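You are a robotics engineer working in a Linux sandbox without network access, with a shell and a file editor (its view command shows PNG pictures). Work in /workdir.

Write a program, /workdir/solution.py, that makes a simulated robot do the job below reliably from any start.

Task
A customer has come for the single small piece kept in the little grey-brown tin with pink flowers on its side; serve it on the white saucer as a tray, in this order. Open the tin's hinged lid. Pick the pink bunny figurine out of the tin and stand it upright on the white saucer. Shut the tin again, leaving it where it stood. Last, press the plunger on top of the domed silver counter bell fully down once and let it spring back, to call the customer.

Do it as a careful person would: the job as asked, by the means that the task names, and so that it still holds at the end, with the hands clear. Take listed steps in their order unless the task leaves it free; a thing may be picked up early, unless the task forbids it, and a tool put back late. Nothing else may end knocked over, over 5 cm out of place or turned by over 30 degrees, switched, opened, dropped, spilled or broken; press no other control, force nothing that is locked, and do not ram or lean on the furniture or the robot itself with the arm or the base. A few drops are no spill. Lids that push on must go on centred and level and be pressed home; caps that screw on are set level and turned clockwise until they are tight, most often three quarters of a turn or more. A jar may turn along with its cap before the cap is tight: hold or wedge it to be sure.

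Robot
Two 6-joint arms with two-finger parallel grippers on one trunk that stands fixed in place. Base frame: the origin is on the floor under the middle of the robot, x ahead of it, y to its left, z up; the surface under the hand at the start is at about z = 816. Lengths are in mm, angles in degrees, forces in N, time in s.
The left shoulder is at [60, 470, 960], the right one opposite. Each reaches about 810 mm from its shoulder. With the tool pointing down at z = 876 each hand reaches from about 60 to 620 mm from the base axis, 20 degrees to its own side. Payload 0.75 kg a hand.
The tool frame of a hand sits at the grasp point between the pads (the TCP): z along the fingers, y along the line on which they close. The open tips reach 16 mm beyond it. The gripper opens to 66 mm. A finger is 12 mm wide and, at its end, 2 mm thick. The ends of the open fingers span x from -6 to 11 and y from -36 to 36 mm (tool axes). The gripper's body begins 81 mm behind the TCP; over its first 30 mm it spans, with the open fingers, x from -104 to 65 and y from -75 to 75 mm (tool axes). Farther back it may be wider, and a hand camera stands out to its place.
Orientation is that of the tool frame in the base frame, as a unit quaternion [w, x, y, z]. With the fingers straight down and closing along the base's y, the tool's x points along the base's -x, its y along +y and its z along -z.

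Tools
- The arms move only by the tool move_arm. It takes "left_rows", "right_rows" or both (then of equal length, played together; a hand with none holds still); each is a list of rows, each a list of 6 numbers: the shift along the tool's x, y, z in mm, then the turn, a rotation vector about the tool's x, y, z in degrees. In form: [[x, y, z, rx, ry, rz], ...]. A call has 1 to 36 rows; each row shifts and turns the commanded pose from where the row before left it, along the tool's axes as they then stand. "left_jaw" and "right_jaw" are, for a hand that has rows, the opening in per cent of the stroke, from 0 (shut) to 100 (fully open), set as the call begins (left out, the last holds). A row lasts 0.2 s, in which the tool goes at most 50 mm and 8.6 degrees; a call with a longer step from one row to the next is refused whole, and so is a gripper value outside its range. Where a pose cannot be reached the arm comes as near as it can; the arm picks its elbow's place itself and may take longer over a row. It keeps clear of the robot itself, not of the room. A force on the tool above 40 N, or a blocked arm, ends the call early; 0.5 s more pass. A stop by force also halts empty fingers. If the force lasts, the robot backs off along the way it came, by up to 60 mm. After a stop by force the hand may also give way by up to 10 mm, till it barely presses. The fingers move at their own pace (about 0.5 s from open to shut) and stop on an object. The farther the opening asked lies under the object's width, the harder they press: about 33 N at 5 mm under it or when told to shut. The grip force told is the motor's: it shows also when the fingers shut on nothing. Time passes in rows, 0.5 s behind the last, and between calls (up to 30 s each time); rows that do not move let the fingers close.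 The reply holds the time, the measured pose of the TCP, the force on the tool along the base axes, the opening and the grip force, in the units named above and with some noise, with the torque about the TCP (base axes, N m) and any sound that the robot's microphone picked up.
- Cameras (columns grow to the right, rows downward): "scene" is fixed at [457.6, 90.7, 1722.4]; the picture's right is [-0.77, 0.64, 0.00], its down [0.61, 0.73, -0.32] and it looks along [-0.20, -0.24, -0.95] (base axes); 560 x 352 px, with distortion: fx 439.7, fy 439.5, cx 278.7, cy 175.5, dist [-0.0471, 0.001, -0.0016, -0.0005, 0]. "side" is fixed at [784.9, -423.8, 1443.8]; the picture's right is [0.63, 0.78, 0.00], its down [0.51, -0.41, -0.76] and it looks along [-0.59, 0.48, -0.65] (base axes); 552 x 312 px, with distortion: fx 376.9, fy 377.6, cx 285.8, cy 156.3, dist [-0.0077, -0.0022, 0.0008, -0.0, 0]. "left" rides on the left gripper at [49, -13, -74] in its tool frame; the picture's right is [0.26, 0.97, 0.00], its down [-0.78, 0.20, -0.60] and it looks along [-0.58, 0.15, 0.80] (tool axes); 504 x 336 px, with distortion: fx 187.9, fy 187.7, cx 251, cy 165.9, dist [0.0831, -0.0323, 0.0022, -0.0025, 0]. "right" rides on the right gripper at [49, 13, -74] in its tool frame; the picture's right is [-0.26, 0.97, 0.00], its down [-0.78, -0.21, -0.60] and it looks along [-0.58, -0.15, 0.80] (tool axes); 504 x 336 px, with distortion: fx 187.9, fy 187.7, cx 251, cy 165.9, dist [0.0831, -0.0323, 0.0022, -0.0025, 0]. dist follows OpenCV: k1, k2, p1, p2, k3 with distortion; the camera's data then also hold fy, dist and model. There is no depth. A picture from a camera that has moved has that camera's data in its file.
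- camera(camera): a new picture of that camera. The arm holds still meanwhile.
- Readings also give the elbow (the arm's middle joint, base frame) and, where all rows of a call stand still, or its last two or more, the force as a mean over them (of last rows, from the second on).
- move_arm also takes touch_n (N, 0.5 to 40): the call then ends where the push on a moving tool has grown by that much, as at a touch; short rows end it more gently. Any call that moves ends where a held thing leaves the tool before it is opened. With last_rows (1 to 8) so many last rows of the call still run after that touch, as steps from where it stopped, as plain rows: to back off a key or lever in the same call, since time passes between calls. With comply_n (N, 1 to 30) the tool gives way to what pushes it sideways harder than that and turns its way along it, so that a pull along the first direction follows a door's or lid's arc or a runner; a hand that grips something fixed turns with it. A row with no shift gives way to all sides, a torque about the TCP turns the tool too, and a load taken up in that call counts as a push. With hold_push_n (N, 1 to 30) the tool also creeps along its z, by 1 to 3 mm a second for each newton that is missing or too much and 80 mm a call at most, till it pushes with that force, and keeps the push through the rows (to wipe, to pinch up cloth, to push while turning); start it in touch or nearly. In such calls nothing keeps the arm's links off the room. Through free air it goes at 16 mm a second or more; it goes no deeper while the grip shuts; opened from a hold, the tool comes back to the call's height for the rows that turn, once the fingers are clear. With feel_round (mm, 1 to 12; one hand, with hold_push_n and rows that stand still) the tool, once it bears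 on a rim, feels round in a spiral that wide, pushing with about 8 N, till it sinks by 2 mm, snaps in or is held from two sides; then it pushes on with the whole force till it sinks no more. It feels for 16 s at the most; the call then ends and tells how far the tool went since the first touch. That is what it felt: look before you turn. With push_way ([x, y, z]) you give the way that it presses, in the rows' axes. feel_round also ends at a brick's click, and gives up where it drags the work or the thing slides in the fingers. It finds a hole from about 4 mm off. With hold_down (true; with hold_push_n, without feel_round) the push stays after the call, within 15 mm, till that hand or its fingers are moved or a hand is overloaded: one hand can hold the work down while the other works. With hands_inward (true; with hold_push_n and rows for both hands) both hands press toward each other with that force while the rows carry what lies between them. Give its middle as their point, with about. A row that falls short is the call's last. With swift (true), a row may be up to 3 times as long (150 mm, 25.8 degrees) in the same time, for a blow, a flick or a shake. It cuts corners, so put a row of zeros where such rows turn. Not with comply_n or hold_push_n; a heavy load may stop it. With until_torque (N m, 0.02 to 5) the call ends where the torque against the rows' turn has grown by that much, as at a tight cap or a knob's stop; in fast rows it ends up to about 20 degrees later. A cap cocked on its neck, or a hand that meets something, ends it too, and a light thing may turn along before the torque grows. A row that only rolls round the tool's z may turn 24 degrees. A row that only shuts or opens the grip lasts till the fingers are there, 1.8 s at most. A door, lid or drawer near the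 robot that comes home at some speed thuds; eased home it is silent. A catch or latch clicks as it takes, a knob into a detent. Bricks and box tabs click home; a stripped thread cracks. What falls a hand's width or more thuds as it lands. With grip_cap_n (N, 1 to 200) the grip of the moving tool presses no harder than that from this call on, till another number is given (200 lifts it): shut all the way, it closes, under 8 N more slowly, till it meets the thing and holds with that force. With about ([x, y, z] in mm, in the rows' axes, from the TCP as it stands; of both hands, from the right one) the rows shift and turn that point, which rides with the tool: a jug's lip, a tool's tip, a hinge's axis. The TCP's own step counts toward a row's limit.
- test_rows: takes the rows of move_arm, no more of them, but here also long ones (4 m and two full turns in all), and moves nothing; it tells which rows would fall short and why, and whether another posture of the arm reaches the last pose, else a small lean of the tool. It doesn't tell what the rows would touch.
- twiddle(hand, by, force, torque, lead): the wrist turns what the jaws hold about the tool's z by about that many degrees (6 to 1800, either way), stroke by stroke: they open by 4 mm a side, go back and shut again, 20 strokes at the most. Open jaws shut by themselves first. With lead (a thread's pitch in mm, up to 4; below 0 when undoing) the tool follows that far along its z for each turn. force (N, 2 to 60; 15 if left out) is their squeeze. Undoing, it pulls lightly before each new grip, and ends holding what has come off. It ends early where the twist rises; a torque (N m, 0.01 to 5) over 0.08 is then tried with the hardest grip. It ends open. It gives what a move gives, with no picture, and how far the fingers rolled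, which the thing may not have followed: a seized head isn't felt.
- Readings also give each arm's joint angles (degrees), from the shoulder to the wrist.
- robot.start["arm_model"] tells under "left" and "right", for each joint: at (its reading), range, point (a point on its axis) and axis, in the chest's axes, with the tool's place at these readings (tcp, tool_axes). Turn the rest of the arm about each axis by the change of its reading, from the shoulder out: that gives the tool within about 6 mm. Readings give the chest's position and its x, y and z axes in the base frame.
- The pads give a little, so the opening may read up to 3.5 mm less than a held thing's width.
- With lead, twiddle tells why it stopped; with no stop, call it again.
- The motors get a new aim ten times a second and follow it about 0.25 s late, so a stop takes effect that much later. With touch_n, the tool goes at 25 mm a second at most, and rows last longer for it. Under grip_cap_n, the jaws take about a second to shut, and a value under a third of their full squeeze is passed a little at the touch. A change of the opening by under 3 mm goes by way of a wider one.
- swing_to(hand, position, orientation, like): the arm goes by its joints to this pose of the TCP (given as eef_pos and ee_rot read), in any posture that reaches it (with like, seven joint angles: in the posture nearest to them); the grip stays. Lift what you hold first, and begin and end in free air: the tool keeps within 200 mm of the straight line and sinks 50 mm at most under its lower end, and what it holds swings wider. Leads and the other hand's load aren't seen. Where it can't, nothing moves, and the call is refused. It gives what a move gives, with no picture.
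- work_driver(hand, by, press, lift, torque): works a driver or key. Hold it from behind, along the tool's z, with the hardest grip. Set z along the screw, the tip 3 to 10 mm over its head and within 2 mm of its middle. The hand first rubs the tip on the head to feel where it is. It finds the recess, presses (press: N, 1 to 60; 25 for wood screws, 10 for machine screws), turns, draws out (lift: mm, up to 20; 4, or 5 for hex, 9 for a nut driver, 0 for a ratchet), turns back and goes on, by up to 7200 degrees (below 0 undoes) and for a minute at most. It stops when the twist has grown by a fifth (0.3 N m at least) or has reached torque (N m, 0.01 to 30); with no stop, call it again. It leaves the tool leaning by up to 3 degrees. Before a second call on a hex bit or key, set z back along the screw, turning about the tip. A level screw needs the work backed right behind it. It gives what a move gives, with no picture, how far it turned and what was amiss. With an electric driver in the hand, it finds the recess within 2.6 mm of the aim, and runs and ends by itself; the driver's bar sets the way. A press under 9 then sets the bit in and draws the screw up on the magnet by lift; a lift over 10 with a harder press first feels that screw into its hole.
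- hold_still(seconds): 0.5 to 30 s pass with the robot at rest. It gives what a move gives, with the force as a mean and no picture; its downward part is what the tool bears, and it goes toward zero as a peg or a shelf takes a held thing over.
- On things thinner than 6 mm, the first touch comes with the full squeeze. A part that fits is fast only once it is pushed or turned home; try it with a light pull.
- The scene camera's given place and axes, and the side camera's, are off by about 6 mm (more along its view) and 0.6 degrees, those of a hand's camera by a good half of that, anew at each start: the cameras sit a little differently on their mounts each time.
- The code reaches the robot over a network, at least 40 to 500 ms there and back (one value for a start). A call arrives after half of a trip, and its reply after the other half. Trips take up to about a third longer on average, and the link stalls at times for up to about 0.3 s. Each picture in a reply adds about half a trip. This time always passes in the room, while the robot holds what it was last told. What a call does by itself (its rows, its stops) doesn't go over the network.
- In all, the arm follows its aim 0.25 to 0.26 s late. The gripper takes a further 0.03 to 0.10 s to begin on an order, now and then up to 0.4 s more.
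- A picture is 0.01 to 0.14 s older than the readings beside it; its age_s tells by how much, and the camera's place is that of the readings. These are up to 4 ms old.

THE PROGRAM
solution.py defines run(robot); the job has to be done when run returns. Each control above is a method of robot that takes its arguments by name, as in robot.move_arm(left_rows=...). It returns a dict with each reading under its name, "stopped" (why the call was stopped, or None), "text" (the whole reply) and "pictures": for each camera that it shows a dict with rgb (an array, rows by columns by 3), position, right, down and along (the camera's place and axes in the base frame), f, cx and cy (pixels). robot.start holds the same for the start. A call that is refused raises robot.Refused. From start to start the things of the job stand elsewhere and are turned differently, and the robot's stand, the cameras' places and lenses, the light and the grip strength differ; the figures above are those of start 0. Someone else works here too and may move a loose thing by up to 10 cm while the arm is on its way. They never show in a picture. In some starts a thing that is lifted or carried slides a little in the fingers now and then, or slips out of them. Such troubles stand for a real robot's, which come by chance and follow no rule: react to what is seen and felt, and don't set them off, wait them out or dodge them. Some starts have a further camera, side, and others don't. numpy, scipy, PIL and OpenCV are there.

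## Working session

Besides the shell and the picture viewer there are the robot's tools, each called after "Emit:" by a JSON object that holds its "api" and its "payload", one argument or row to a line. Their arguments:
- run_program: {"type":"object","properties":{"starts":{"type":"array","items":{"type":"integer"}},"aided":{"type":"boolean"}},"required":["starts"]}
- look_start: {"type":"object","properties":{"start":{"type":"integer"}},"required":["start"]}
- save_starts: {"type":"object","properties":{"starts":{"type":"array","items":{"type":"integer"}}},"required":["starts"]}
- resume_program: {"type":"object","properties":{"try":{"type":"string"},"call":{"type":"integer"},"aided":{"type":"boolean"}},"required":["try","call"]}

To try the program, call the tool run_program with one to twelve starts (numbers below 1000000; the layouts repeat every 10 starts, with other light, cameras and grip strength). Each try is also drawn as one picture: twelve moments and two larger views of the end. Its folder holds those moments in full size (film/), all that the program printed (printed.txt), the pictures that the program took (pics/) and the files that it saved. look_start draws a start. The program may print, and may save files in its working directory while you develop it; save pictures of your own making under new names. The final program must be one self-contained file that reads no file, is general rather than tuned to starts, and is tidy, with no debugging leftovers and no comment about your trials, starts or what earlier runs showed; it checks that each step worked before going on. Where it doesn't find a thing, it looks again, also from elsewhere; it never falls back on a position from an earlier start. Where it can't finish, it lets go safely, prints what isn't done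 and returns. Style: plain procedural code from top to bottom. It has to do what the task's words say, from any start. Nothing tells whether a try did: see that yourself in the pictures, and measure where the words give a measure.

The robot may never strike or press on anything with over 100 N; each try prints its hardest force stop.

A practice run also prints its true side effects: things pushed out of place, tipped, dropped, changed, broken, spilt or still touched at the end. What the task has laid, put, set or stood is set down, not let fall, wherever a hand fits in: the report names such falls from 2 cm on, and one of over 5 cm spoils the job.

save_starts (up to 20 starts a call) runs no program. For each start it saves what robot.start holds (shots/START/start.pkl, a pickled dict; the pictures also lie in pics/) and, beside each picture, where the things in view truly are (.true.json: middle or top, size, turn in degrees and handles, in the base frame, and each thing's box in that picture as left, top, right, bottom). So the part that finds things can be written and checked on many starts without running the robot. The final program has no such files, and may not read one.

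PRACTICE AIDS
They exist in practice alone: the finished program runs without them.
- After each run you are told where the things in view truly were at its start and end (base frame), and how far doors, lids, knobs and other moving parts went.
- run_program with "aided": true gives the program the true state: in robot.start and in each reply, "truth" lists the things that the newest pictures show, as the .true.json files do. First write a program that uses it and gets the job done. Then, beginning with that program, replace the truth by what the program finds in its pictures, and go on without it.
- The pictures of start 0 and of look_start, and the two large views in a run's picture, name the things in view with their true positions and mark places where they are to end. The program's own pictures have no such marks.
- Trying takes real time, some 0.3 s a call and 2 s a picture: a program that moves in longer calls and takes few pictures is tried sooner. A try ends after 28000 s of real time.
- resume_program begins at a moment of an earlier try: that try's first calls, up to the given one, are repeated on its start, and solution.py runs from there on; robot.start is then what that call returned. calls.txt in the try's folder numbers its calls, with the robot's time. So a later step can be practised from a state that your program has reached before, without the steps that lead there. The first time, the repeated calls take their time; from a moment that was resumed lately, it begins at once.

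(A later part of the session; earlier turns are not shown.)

View /workdir/viz/m_scene_0.png

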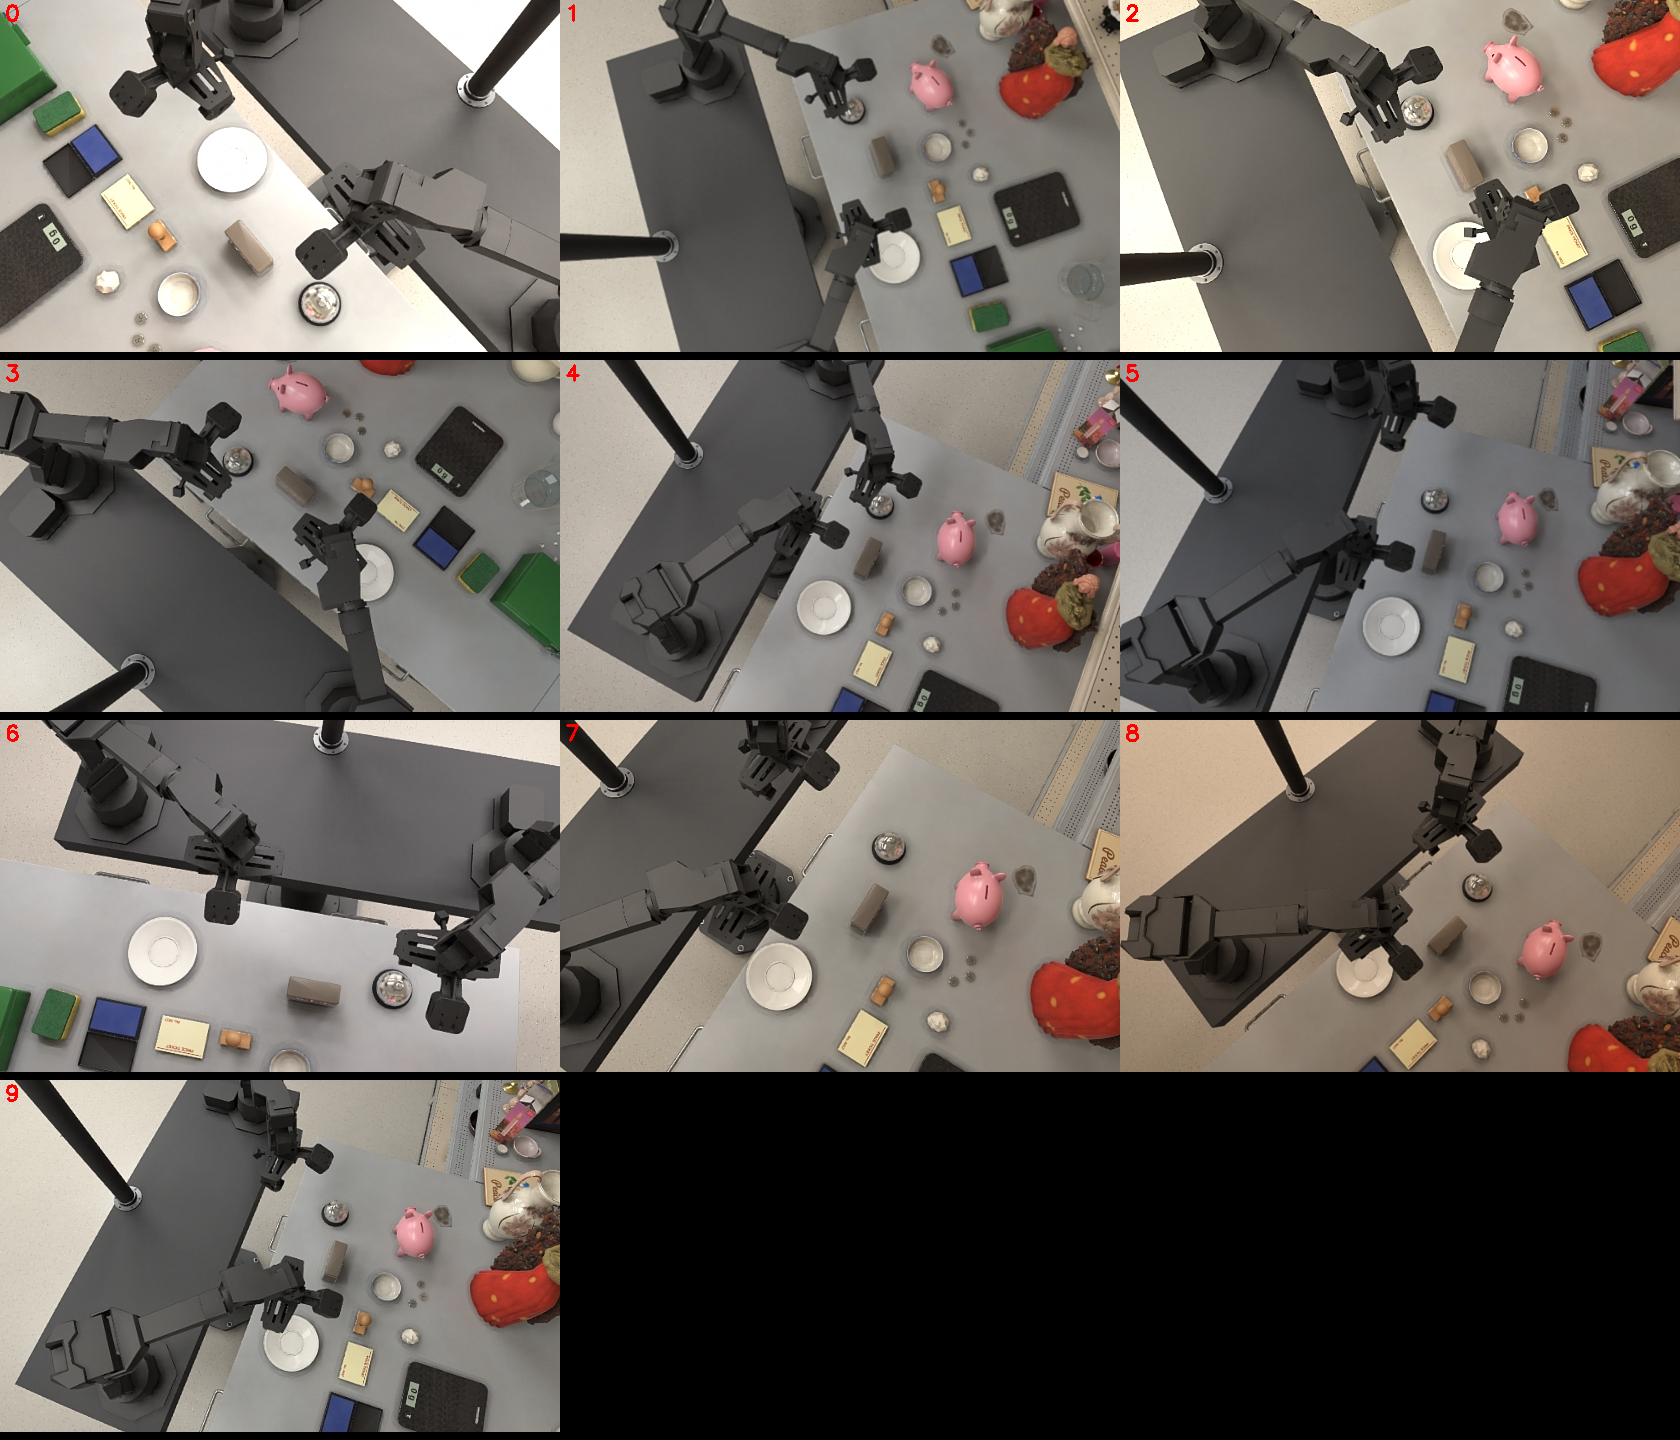

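View /workdir/viz/m_side_0.png

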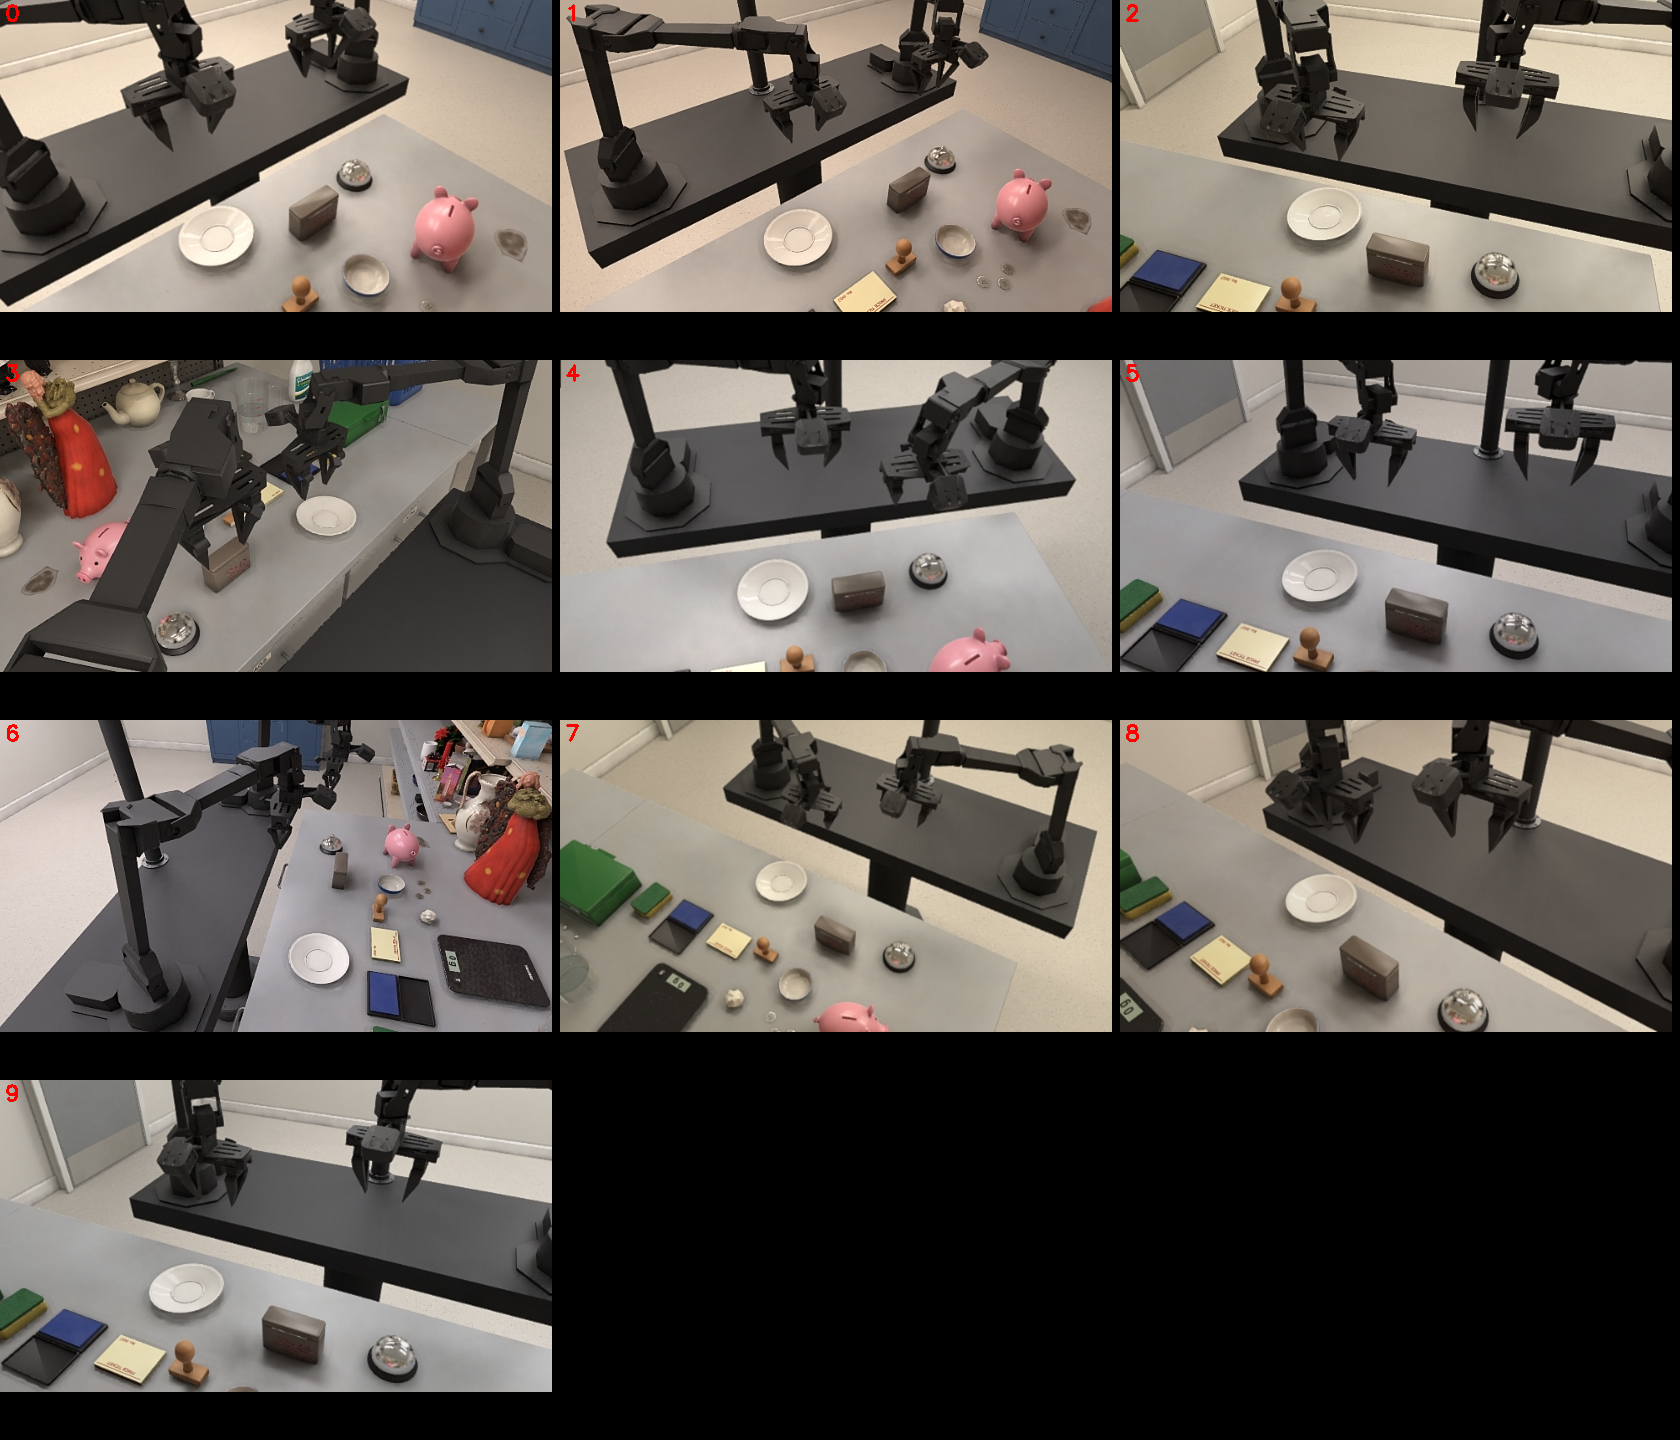

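```bash
cd /workdir; cat > solution.py <<'E'
import numpy as np, pickle, time
from scipy.spatial.transform import Rotation as Rot

def quat2R(q):
    return Rot.from_quat([q[1], q[2], q[3], q[0]]).as_matrix()

DOWN = np.diag([-1., 1., -1.])
def Rz(a): return Rot.from_euler('z', a, degrees=True).as_matrix()
def Ry(a): return Rot.from_euler('y', a, degrees=True).as_matrix()
def Rx(a): return Rot.from_euler('x', a, degrees=True).as_matrix()

def run(robot):
    st = robot.start
    cmd = {h: (np.array(st[h+'_eef_pos']), quat2R(st[h+'_ee_rot'])) for h in ('left', 'right')}
    log = []
    def go(h, p, R, step=30, jaw=None, **kw):
        p0, R0 = cmd[h]
        rv = Rot.from_matrix(R0.T @ R).as_rotvec()
        n = int(max(1, np.ceil(np.linalg.norm(p-p0)/step), np.ceil(np.degrees(np.linalg.norm(rv))/7)))
        rows = []; Rc = R0
        for i in range(n):
            rows.append(list(Rc.T @ (p-p0)/n) + list(np.degrees(rv)/n))
            Rc = Rc @ Rot.from_rotvec(rv/n).as_matrix()
        a = {h+'_rows': rows}
        if jaw is not None: a[h+'_jaw'] = jaw
        t=time.time()
        r = robot.move_arm(**a, **kw)
        cmd[h] = (np.array(p, float), R)
        print('GO', h, np.round(p,1), 'got', r[h+'_eef_pos'], 'rot err', np.round(Rot.from_matrix(quat2R(r[h+'_ee_rot']) @ R.T).as_rotvec(degrees=True),2), list(r['pictures']), time.time()-t)
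        print(r['text'])
        log.append(r)
        return r
    T = {t['name']: t for t in st['truth']} if isinstance(st['truth'], list) else st['truth']
    print(st['truth'])
    c = np.array([419., -50, 846])
    go('left', np.array([300, 300, 1090.]), DOWN)
    for p, R in [([340, -50, 980], DOWN), ([370, -50, 930], DOWN), ([350, -50, 900], Ry(-30)@DOWN), ([370, -50, 950], Ry(-30)@DOWN), ([419,-120,950], Rz(90)@DOWN), ([419,-140,920], Rz(90)@Ry(-30)@DOWN), ([419,-140,980], Rz(45)@DOWN), ([440,-50,980], Ry(25)@DOWN)]:
        go('right', np.array(p, float), R)
        r = robot.camera(camera='right'); log.append(r); print(r['text'])
    go('right', np.array([350,-50,1000.]), DOWN, jaw=0)
    r = robot.camera(camera='right'); log.append(r)
    r = robot.camera(camera='scene'); log.append(r)
    pickle.dump(log, open('log.pkl', 'wb'))
E
```

```text
(no output)
```

Emit:
{"api": "run_program", "payload": {
  "starts": [0],
  "aided": true
}}

```text
start 0: the program ran to its end; ended at 27 s after 20 calls; force stops 0; side effects: none; picture: runs/002_start0/film.png
truly, at the start (base frame, mm): floral tin lid middle [420.0, -50.0, 884.0], turned to -0.0 degrees (shut 0.0, open 100.0); saucer middle [326.0, -228.0, 826.0], turned 171.0 degrees; bell plunger middle [380.0, 120.0, 873.0], slid to -0.0 (shut 0.0, open 6.0); counter bell middle [380.0, 120.0, 839.0], turned -90.0 degrees; floral tin middle [419.0, -50.0, 846.0], turned -90.0 degrees; rubber price stamp middle [540.0, -190.0, 855.0], turned -90.0 degrees; pad of price tickets middle [555.0, -300.0, 821.0], turned -90.0 degrees; ink pad middle [544.0, -445.0, 823.0], turned -90.0 degrees; tag drawer middle [397.0, 42.0, 706.0], slid to 0.0 (shut 0.0, open 340.0); piggy bank middle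 [618.0, 104.0, 874.0], turned -70.0 degrees; dip dish middle [580.0, -70.0, 831.0], turned -90.0 degrees; ball of wrapping paper middle [680.0, -184.0, 830.0]; ink pad lid middle [616.0, -445.0, 819.0], turned to 180.0 degrees (shut 0.0, open 180.0)
truly, at the end (base frame, mm): floral tin lid middle [420.0, -50.0, 884.0], turned to -0.0 degrees (shut 0.0, open 100.0); saucer middle [326.0, -228.0, 826.0], turned 171.0 degrees; bell plunger middle [380.0, 120.0, 873.0], slid to -0.0 (shut 0.0, open 6.0); floral tin middle [419.0, -50.0, 846.0], turned -90.0 degrees; rubber price stamp middle [540.0, -190.0, 855.0], turned -90.0 degrees; dip dish middle [580.0, -70.0, 831.0], turned -90.0 degrees; counter bell middle [380.0, 120.0, 839.0], turned -90.0 degrees; pad of price tickets middle [555.0, -300.0, 821.0], turned -90.0 degrees; tag drawer middle [397.0, 42.0, 706.0], slid to 0.0 (shut 0.0, open 340.0); coin middle [672.0, -85.0, 817.0], turned 50.0 degrees; ball of wrapping paper middle [680.0, -184.0, 830.0]; piggy bank middle [618.0, 104.0, 874.0], turned -70.0 degrees; coin middle [685.0, -20.0, 817.0], turned -90.0 degrees; coin middle [700.0, -55.0, 817.0], turned -20.0 degrees; ink pad middle [544.0, -445.0, 823.0], turned -90.0 degrees; ink pad lid middle [616.0, -445.0, 819.0], turned to 180.0 degrees (shut 0.0, open 180.0)
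truly, parts that move: floral tin lid turns from 0 (shut) to 100 (open) degrees: -0 at the start, -0 to -0 on the way, -0 at the end; bell plunger slides from 0 (shut) to 6 (open) mm: -0 at the start, -0 to -0 on the way, -0 at the end; tag drawer slides from 0 (shut) to 340 (open) mm: 0 at the start, 0 to 0 on the way, 0 at the end; ink pad lid turns from 0 (shut) to 180 (open) degrees: 180 at the start, 180 to 180 on the way, 180 at the end
moment: [0.11, 0.12, 0.02]
left_finger_gap: 66.2
left_gripper_force: 0.0
left_joint angles: [34.6, -12.3, 0.0, 98.3, 0.4, 94.4, 34.8]
left_elbow: [59.7, 476.3, 1265.1]
right_eef_pos: [418.5, -140.3, 981.3]
right_ee_rot: [0.003, -0.386, 0.922, 0.002]
right_ft_force: [-13.2, -13.3, -3.8]
right_moment: [0.31, -0.18, 0.01]
right_finger_gap: 65.8
right_gripper_force: 0.1
right_joint angles: [42.6, 26.3, 0.0, 67.8, 0.1, 85.5, -2.8]
right_elbow: [196.9, -344.7, 1200.7]
right joints allow a turn about the tool's z of: [170.0, -170.0]
chest position: [-0.0, 0.2, 960.1]
chest axes: [[1.0, 0.0, 0.0], [0.0, 1.0, 0.0], [0.0, 0.0, 1.0]]
taken
GO right [440. -50. 980.] got [431.0, -94.2, 982.3] rot err [  5.05 -11.86  21.72] [] 0.7622435092926025
time: 23.1
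left_eef_pos: [299.7, 302.7, 1087.0]
left_ee_rot: [-0.004, -0.002, 1.0, -0.001]
left_ft_force: [5.4, -3.8, 1.5]
left_moment: [0.15, 0.09, 0.06]
left_finger_gap: 66.2
left_gripper_force: 0.3
left_joint angles: [34.6, -12.3, 0.0, 98.3, 0.4, 94.4, 34.8]
left_elbow: [59.7, 476.3, 1265.1]
right_eef_pos: [431.0, -94.2, 982.3]
right_ee_rot: [-0.111, -0.193, 0.975, 0.002]
right_ft_force: [-8.4, -7.9, -1.5]
right_moment: [0.2, -0.38, -0.04]
right_finger_gap: 65.8
right_gripper_force: 0.1
right_joint angles: [42.8, 55.8, 0.0, 15.2, 7.8, 119.7, 23.6]
right_elbow: [265.4, -276.2, 1077.2]
right hand out of reach, approached as far as the arm can: row 5 (row 5: the arm is stretched; short by 10.0 mm and 6.0 degrees)
right joints allow a turn about the tool's z of: [150.0, -200.0]
chest position: [-0.0, 0.2, 960.1]
chest axes: [[1.0, 0.0, 0.0], [0.0, 1.0, 0.0], [0.0, 0.0, 1.0]]
taken
GO right [ 350.  -50. 1000.] got [346.4, -126.3, 973.5] rot err [  3.81 -10.27  21.47] [] 0.6795217990875244
time: 25.5
left_eef_pos: [299.7, 302.7, 1087.1]
left_ee_rot: [-0.004, -0.002, 1.0, -0.002]
left_ft_force: [4.5, -3.9, 1.7]
left_moment: [0.1, 0.08, 0.06]
left_finger_gap: 66.2
left_gripper_force: 0.0
left_joint angles: [34.6, -12.3, 0.0, 98.3, 0.5, 94.4, 34.8]
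left_elbow: [59.7, 476.3, 1265.1]
right_eef_pos: [346.4, -126.3, 973.5]
right_ee_rot: [0.089, -0.186, 0.978, 0.033]
right_ft_force: [9.7, 11.4, 1.3]
right_moment: [-0.16, 0.26, -0.06]
right_finger_gap: 0.1
right_gripper_force: 25.5
right_joint angles: [51.9, 12.0, 0.0, 91.7, -4.2, 66.2, 31.6]
right_elbow: [135.3, -375.9, 1241.6]
right joints allow a turn about the tool's z of: [140.0, -200.0]
chest position: [-0.0, 0.2, 960.1]
chest axes: [[1.0, 0.0, 0.0], [0.0, 1.0, 0.0], [0.0, 0.0, 1.0]]
```

```bash
cd /workdir; ls -R runs/002_start0 | head -80; cat runs/002_start0/calls.txt | cut -c1-200; grep -v -E "^left_|chest|elbow" runs/002_start0/printed.txt | cut -c1-300 | head -120
```

```text
runs/002_start0:
calls.txt
film
film.png
log.pkl
pics
printed.txt
solution.py

runs/002_start0/film:
00_0s.png
01_6s.png
02_6s.png
03_11s.png
04_11s.png
05_18s.png
06_18s.png
07_23s.png
08_23s.png
09_26s.png
10_26s.png
11_27s.png

runs/002_start0/pics:
000_left.json
000_left.png
000_right.json
000_right.png
000_scene.json
000_scene.png
000_side.json
000_side.png
003_right.json
003_right.png
006_right.json
006_right.png
008_right.json
008_right.png
011_right.json
011_right.png
013_right.json
013_right.png
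016_right.json
016_right.png
018_right.json
018_right.png
021_right.json
021_right.png
023_right.json
023_right.png
024_scene.json
024_scene.png
1 2.4 s move_arm
2 4.8 s move_arm
3 5.2 s camera
4 6.6 s move_arm
5 7.0 s camera
6 9.0 s move_arm
7 9.3 s camera
8 10.8 s move_arm
9 11.1 s camera
10 15.0 s move_arm
11 15.4 s camera
12 17.4 s move_arm
13 17.8 s camera
14 20.4 s move_arm
15 20.8 s camera
16 23.1 s move_arm
17 23.5 s camera
18 25.5 s move_arm
19 25.9 s camera
20 26.5 s camera
[{'name': 'floral tin lid', 'centre': [420.0, -50.0, 884.0], 'handles': [[399.0, -50.0, 882.0]], 'moves': 'turns', 'axis': [0.0, 1.0, 0.0], 'pivot': [439.0, -50.0, 876.0], 'now': -0.0, 'shut_open': [0.0, 100.0]}, {'name': 'saucer', 'centre': [326.0, -228.0, 826.0], 'size': [150.0, 148.0, 20.0], 'yaw
GO left [ 300.  300. 1090.] got [300.6, 300.5, 1087.2] rot err [0.11 0.57 0.  ] [] 0.8676612377166748
time: 2.4
right_eef_pos: [339.2, -245.0, 1099.6]
right_ee_rot: [-0.004, -0.001, 1.0, -0.004]
right_ft_force: [0.7, 1.3, 0.6]
right_moment: [0.0, -0.13, -0.02]
right_finger_gap: 65.8
right_gripper_force: 0.1
right_joint angles: [38.8, 0.8, 0.0, 81.5, 0.1, 98.4, 38.7]
left joints allow a turn about the tool's z of: [210.0, -140.0]
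GO right [340. -50. 980.] got [339.7, -53.6, 980.7] rot err [-0.34 -0.11  0.34] [] 0.7942209243774414
time: 4.8
right_eef_pos: [339.7, -53.6, 980.7]
right_ee_rot: [0.001, -0.003, 1.0, -0.003]
right_ft_force: [-9.8, -15.8, -4.0]
right_moment: [-0.3, 0.32, 0.04]
right_finger_gap: 65.8
right_gripper_force: 0.1
right_joint angles: [56.2, 30.3, 0.0, 61.3, -0.2, 88.7, 55.9]
right joints allow a turn about the tool's z of: [110.0, -230.0]
taken
GO right [370. -50. 930.] got [368.7, -49.2, 935.9] rot err [ 0.23 -0.46  0.11] [] 0.4895322322845459
time: 6.6
right_eef_pos: [368.7, -49.2, 935.9]
right_ee_rot: [0.004, -0.001, 1.0, 0.002]
right_ft_force: [0.0, 0.7, 4.9]
right_moment: [-0.28, 0.26, -0.04]
right_finger_gap: 65.8
right_gripper_force: 0.0
right_joint angles: [53.8, 35.4, 0.0, 61.1, -0.3, 83.1, 53.7]
right joints allow a turn about the tool's z of: [120.0, -220.0]
taken
GO right [350. -50. 900.] got [349.9, -51.5, 886.4] rot err [-1.77  1.04 -0.47] [] 0.6674389839172363
time: 9.0
right_eef_pos: [349.9, -51.5, 886.4]
right_ee_rot: [0.25, 0.0, 0.968, -0.016]
right_ft_force: [7.2, 16.3, -3.0]
right_moment: [-0.29, 0.12, -0.19]
right_finger_gap: 65.8
right_gripper_force: 0.1
right_joint angles: [65.5, 29.1, 0.0, 87.1, -32.6, 57.4, 81.8]
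right joints allow a turn about the tool's z of: [90.0, -250.0]
taken
GO right [370. -50. 950.] got [367.8, -52.0, 931.1] rot err [-1.95  0.68  0.19] [] 0.47942614555358887
time: 10.8
right_eef_pos: [367.8, -52.0, 931.1]
right_ee_rot: [0.253, -0.006, 0.967, -0.016]
right_ft_force: [-0.6, 0.5, -8.9]
right_moment: [0.29, -0.17, 0.19]
right_finger_gap: 65.8
right_gripper_force: 0.1
right_joint angles: [63.6, 26.7, 0.0, 81.8, -30.5, 62.5, 75.1]
right joints allow a turn about the tool's z of: [100.0, -250.0]
taken
GO right [ 419. -120.  950.] got [418.3, -120.1, 952.2] rot err [ 0.24 -0.24 -0.16] [] 1.292898416519165
time: 15.0
right_eef_pos: [418.3, -120.1, 952.2]
right_ee_rot: [0.003, -0.706, 0.708, 0.0]
right_ft_force: [-14.2, -13.6, -4.5]
right_moment: [0.18, -0.37, 0.01]
right_finger_gap: 65.8
right_gripper_force: 0.0
right_joint angles: [44.3, 30.2, 0.0, 67.0, 0.0, 82.6, -45.6]
right joints allow a turn about the tool's z of: [220.0, -130.0]
taken
GO right [ 419. -140.  920.] got [418.2, -137.9, 908.8] rot err [-1.18  1.01  0.61] [] 0.6965866088867188
time: 17.4
right_eef_pos: [418.2, -137.9, 908.8]
right_ee_rot: [-0.169, 0.687, -0.683, -0.183]
right_ft_force: [14.1, 9.9, -2.5]
right_moment: [-0.17, 0.26, 0.2]
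right_finger_gap: 65.8
right_gripper_force: 0.1
right_joint angles: [33.1, 21.2, 0.0, 95.4, 31.6, 52.3, -74.4]
right joints allow a turn about the tool's z of: [250.0, -100.0]
taken
GO right [ 419. -140.  980.] got [418.5, -140.3, 981.3] rot err [ 0.34 -0.23  0.43] [] 0.9452207088470459
time: 20.4
right_eef_pos: [418.5, -140.3, 981.3]
right_ee_rot: [0.003, -0.386, 0.922, 0.002]
right_ft_force: [-13.2, -13.3, -3.8]
right_moment: [0.31, -0.18, 0.01]
right_finger_gap: 65.8
right_gripper_force: 0.1
right_joint angles: [42.6, 26.3, 0.0, 67.8, 0.1, 85.5, -2.8]
right joints allow a turn about the tool's z of: [170.0, -170.0]
taken
GO right [440. -50. 980.] got [431.0, -94.2, 982.3] rot err [  5.05 -11.86  21.72] [] 0.7622435092926025
time: 23.1
right_eef_pos: [431.0, -94.2, 982.3]
right_ee_rot: [-0.111, -0.193, 0.975, 0.002]
right_ft_force: [-8.4, -7.9, -1.5]
right_moment: [0.2, -0.38, -0.04]
right_finger_gap: 65.8
right_gripper_force: 0.1
right_joint angles: [42.8, 55.8, 0.0, 15.2, 7.8, 119.7, 23.6]
right hand out of reach, approached as far as the arm can: row 5 (row 5: the arm is stretched; short by 10.0 mm and 6.0 degrees)
right joints allow a turn about the tool's z of: [150.0, -200.0]
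taken
GO right [ 350.  -50. 1000.] got [346.4, -126.3, 973.5] rot err [  3.81 -10.27  21.47] [] 0.6795217990875244
time: 25.5
right_eef_pos: [346.4, -126.3, 973.5]
right_ee_rot: [0.089, -0.186, 0.978, 0.033]
right_ft_force: [9.7, 11.4, 1.3]
right_moment: [-0.16, 0.26, -0.06]
right_finger_gap: 0.1
right_gripper_force: 25.5
right_joint angles: [51.9, 12.0, 0.0, 91.7, -4.2, 66.2, 31.6]
right joints allow a turn about the tool's z of: [140.0, -200.0]
```

View /workdir/runs/002_start0/film.png

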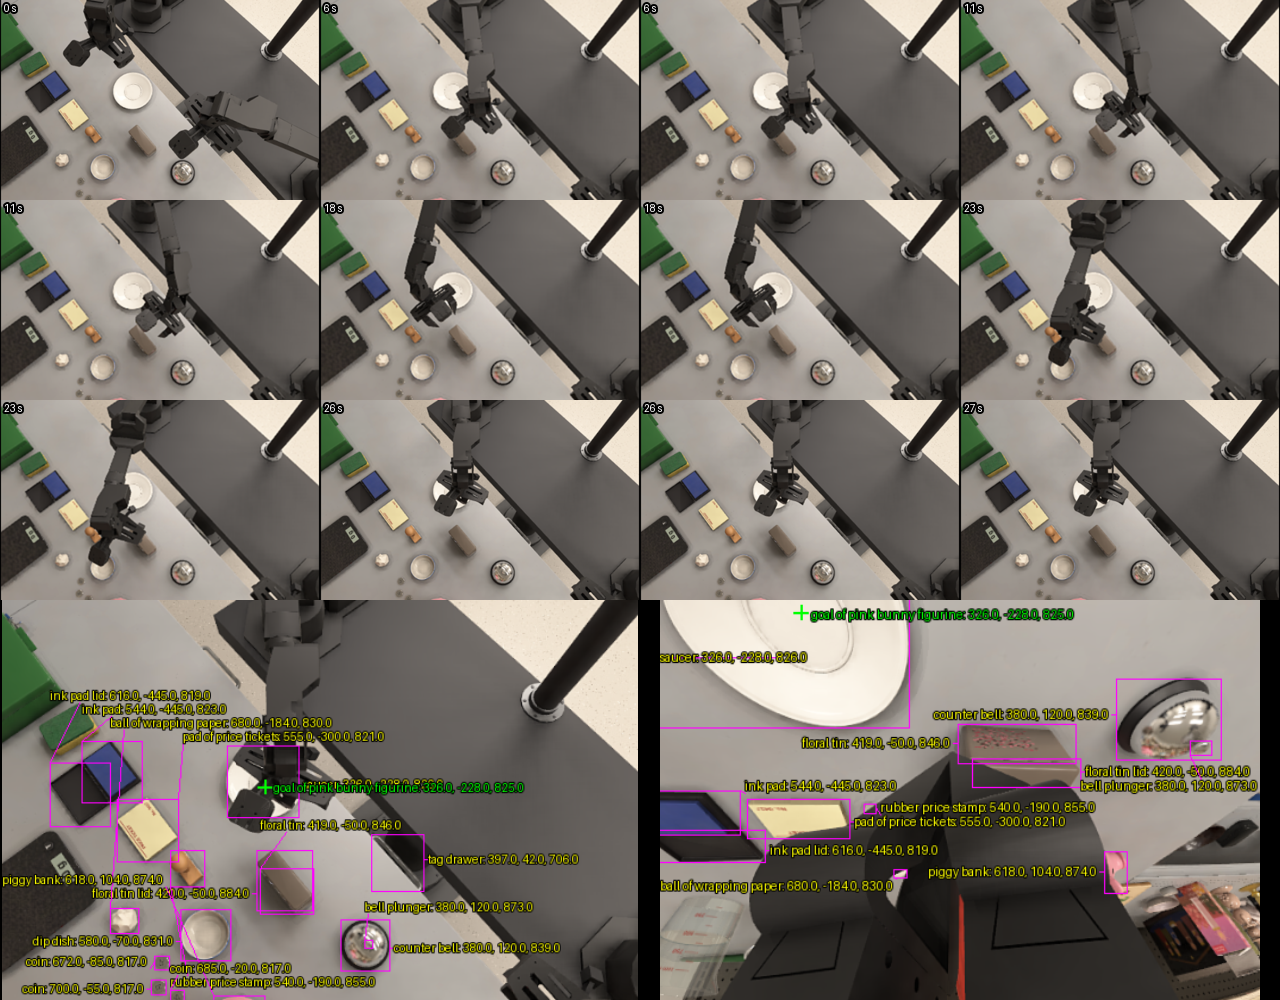

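```bash
cd /workdir; cat > tile.py <<'E'
import sys, cv2, numpy as np, glob, os
def tile(files, out, cols=3, scale=1.0, labels=None):
    ims=[]
    for i,f in enumerate(files):
        im=cv2.imread(f) if isinstance(f,str) else f
        if scale!=1: im=cv2.resize(im,None,fx=scale,fy=scale,interpolation=cv2.INTER_CUBIC if scale>1 else cv2.INTER_AREA)
        im=im.copy()
        lab=labels[i] if labels else (os.path.basename(f)[:-4] if isinstance(f,str) else str(i))
        cv2.putText(im,lab,(5,16),0,0.5,(0,0,255),1)
        ims.append(im)
    H=max(i.shape[0] for i in ims); W=max(i.shape[1] for i in ims)
    rows=(len(ims)+cols-1)//cols
    M=np.zeros((rows*H,cols*W,3),np.uint8)
    for k,im in enumerate(ims):
        M[k//cols*H:k//cols*H+im.shape[0],k%cols*W:k%cols*W+im.shape[1]]=im
    cv2.imwrite(out,M)
if __name__=='__main__':
    tile(sys.argv[4:],sys.argv[1],int(sys.argv[2]),float(sys.argv[3]))
E
python3 tile.py viz/a.png 3 1.2 runs/002_start0/pics/0{03,06,08,11,13,16,18,21,23}_right.png
```

```text
(no output)
```

View /workdir/viz/a.png

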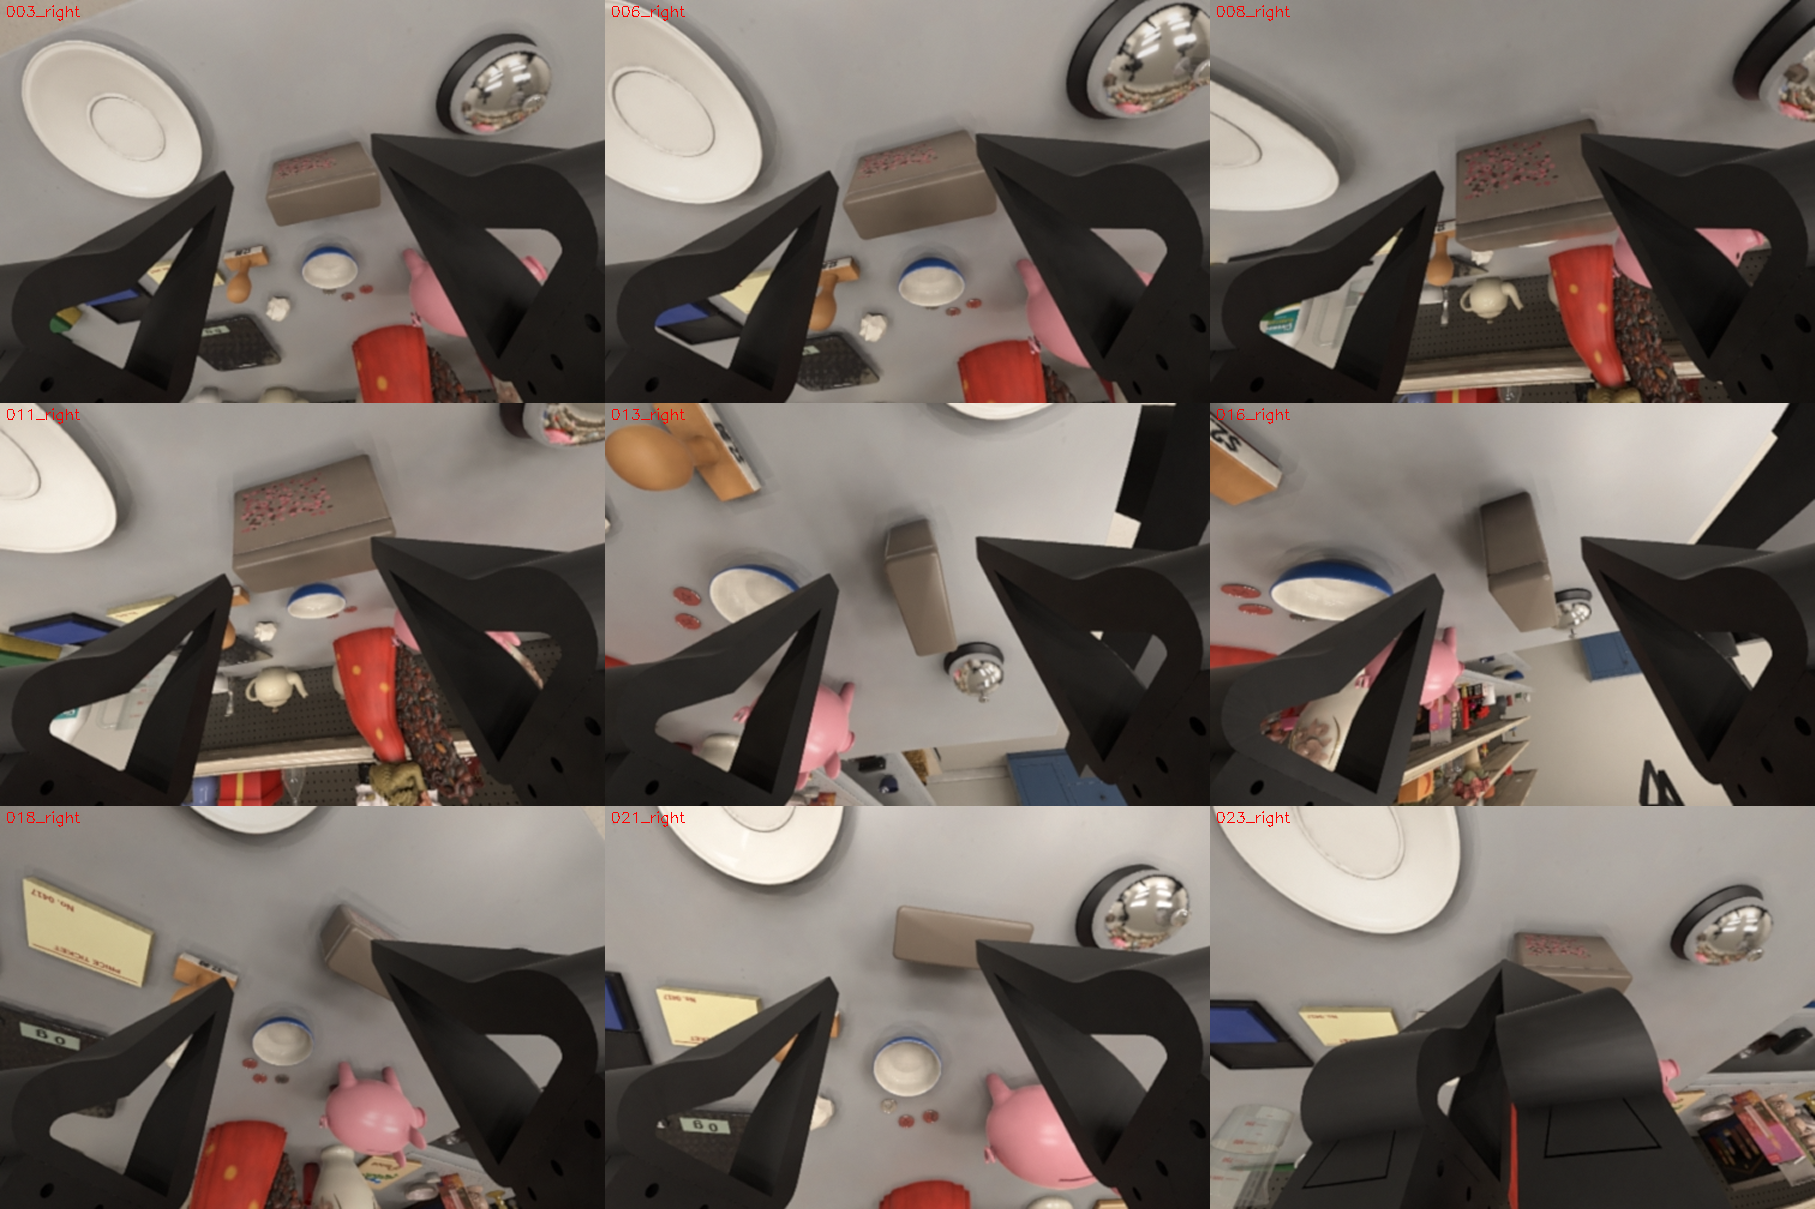

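```bash
cd /workdir; python3 -c "
import cv2
from tile import tile
P='runs/002_start0/pics/'
a=[cv2.imread(P+f'{n}_right.png')[y:y+150,x:x+190] for n,x,y in [('008',180,80),('011',170,30),('013',170,80),('016',170,60)]]
tile(a,'viz/a.png',2,4.5)
"
```

```text
(no output)
```

View /workdir/viz/a.png

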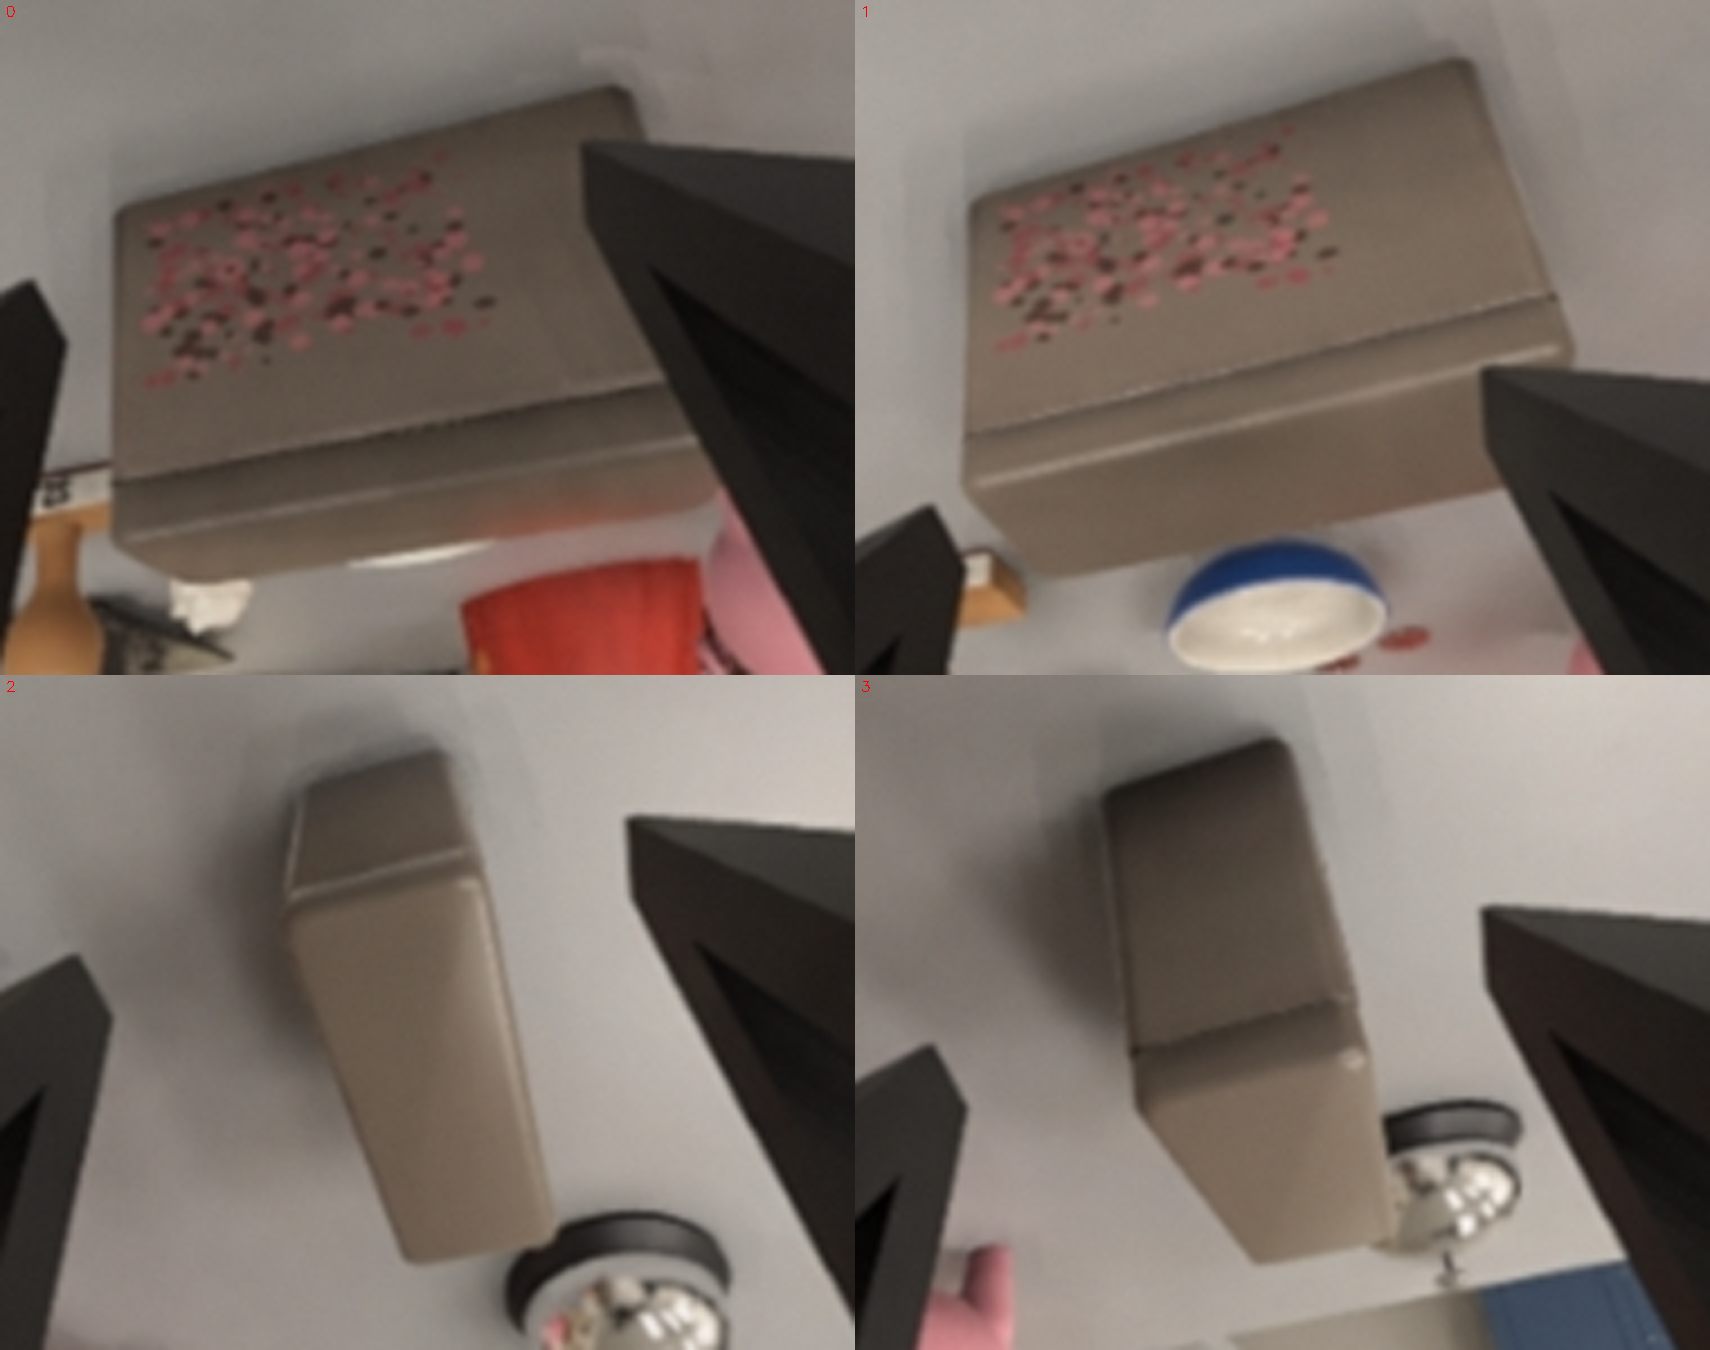

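```bash
cd /workdir; cat > dev.py <<'E'
import numpy as np, cv2, json, pickle, glob
from scipy.spatial.transform import Rotation as Rot
from tile import tile
def loadpic(path):
    d=json.load(open(path[:-4]+'.json'))
    for k in ('position','right','down','along','dist'): d[k]=np.array(d[k],float)
    d['rgb']=cv2.imread(path)[...,::-1].copy()
    return d
def camR(c):
    R=np.column_stack([c['right'],c['down'],c['along']])
    u,_,v=np.linalg.svd(R); return u@v
def proj(c,P,R=None,t=None):
    R=camR(c) if R is None else R; t=c['position'] if t is None else t
    Q=(np.asarray(P,float)-t)@R
    x=Q[...,0]/Q[...,2]; y=Q[...,1]/Q[...,2]
    k1,k2,p1,p2,k3=c['dist']; r2=x*x+y*y
    g=1+r2*(k1+r2*(k2+r2*k3))
    xd=x*g+2*p1*x*y+p2*(r2+2*x*x); yd=y*g+p1*(r2+2*y*y)+2*p2*x*y
    return np.stack([c['f']*xd+c['cx'],c['fy']*yd+c['cy']],-1)
def q2R(q): return Rot.from_quat([q[1],q[2],q[3],q[0]]).as_matrix()
def boxedges(lo,hi):
    E=[]
    for ax in range(3):
        o=[a for a in range(3) if a!=ax]
        for s in (0,1):
            for t in (0,1):
                a=np.array(lo,float); 
                a[o[0]]=(lo,hi)[s][o[0]]; a[o[1]]=(lo,hi)[t][o[1]]
                b=a.copy(); b[ax]=hi[ax]; E.append(np.linspace(a,b,12))
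    return E
def draw(im,pts,col,s=1):
    cv2.polylines(im,[np.round(((pts+0.5)*s-0.5)*16).astype(np.int32)],False,col,1,cv2.LINE_AA,4)
E
python3 - <<'E'
from dev import *
log=pickle.load(open('runs/002_start0/log.pkl','rb'))
print([list(r.keys()) for r in log[1:3]])
print([len(r.get('truth',[])) for r in log])
ims=[]
for r in log:
    c=r['pictures'].get('right')
    if c is None: continue
    Rt=q2R(r['right_ee_rot']); pt=np.array(r['right_eef_pos'])
    print(np.round(Rt.T@(c['position']-pt),1), np.round(Rt.T@camR(c),3).T.ravel(), c['age_s'])
    im=cv2.resize(c['rgb'][...,::-1],None,fx=1.2,fy=1.2)
    for e in boxedges([399,-102.5,816],[439,2.5,891]): draw(im,proj(c,e),(0,255,0),1.2)
    a=np.linspace(0,2*np.pi,40)
    draw(im,proj(c,np.c_[326+75*np.cos(a),-228+75*np.sin(a),836+0*a]),(0,255,0),1.2)
    draw(im,proj(c,np.c_[380+43*np.cos(a),120+43*np.sin(a),816+0*a]),(0,255,0),1.2)
    g=r['right_finger_gap']/2
    for sgn in (-1,1):
        draw(im,proj(c,pt+np.array([[-6,sgn*g,16],[6,sgn*g,16],[6,sgn*g,0],[-6,sgn*g,0],[-6,sgn*g,16]])@Rt.T),(0,255,255),1.2)
    ims.append(im)
tile(ims,'viz/a.png',3)
E
```

```text
[['stopped', 'text', 'time', 'left_eef_pos', 'left_ee_rot', 'left_ft_force', 'left_moment', 'left_finger_gap', 'left_gripper_force', 'left_joint angles', 'left_elbow', 'right_eef_pos', 'right_ee_rot', 'right_ft_force', 'right_moment', 'right_finger_gap', 'right_gripper_force', 'right_joint angles', 'right_elbow', "right joints allow a turn about the tool's z of", 'chest position', 'chest axes', 'truth', 'pictures'], ['stopped', 'text', 'taken', 'truth', 'pictures']]
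[12, 14, 14, 15, 15, 15, 15, 15, 15, 16, 16, 16, 16, 16, 16, 16, 16, 16, 16, 16]Traceback (most recent call last):
  File "<stdin>", line 9, in <module>
KeyError: 'right_ee_rot'
```

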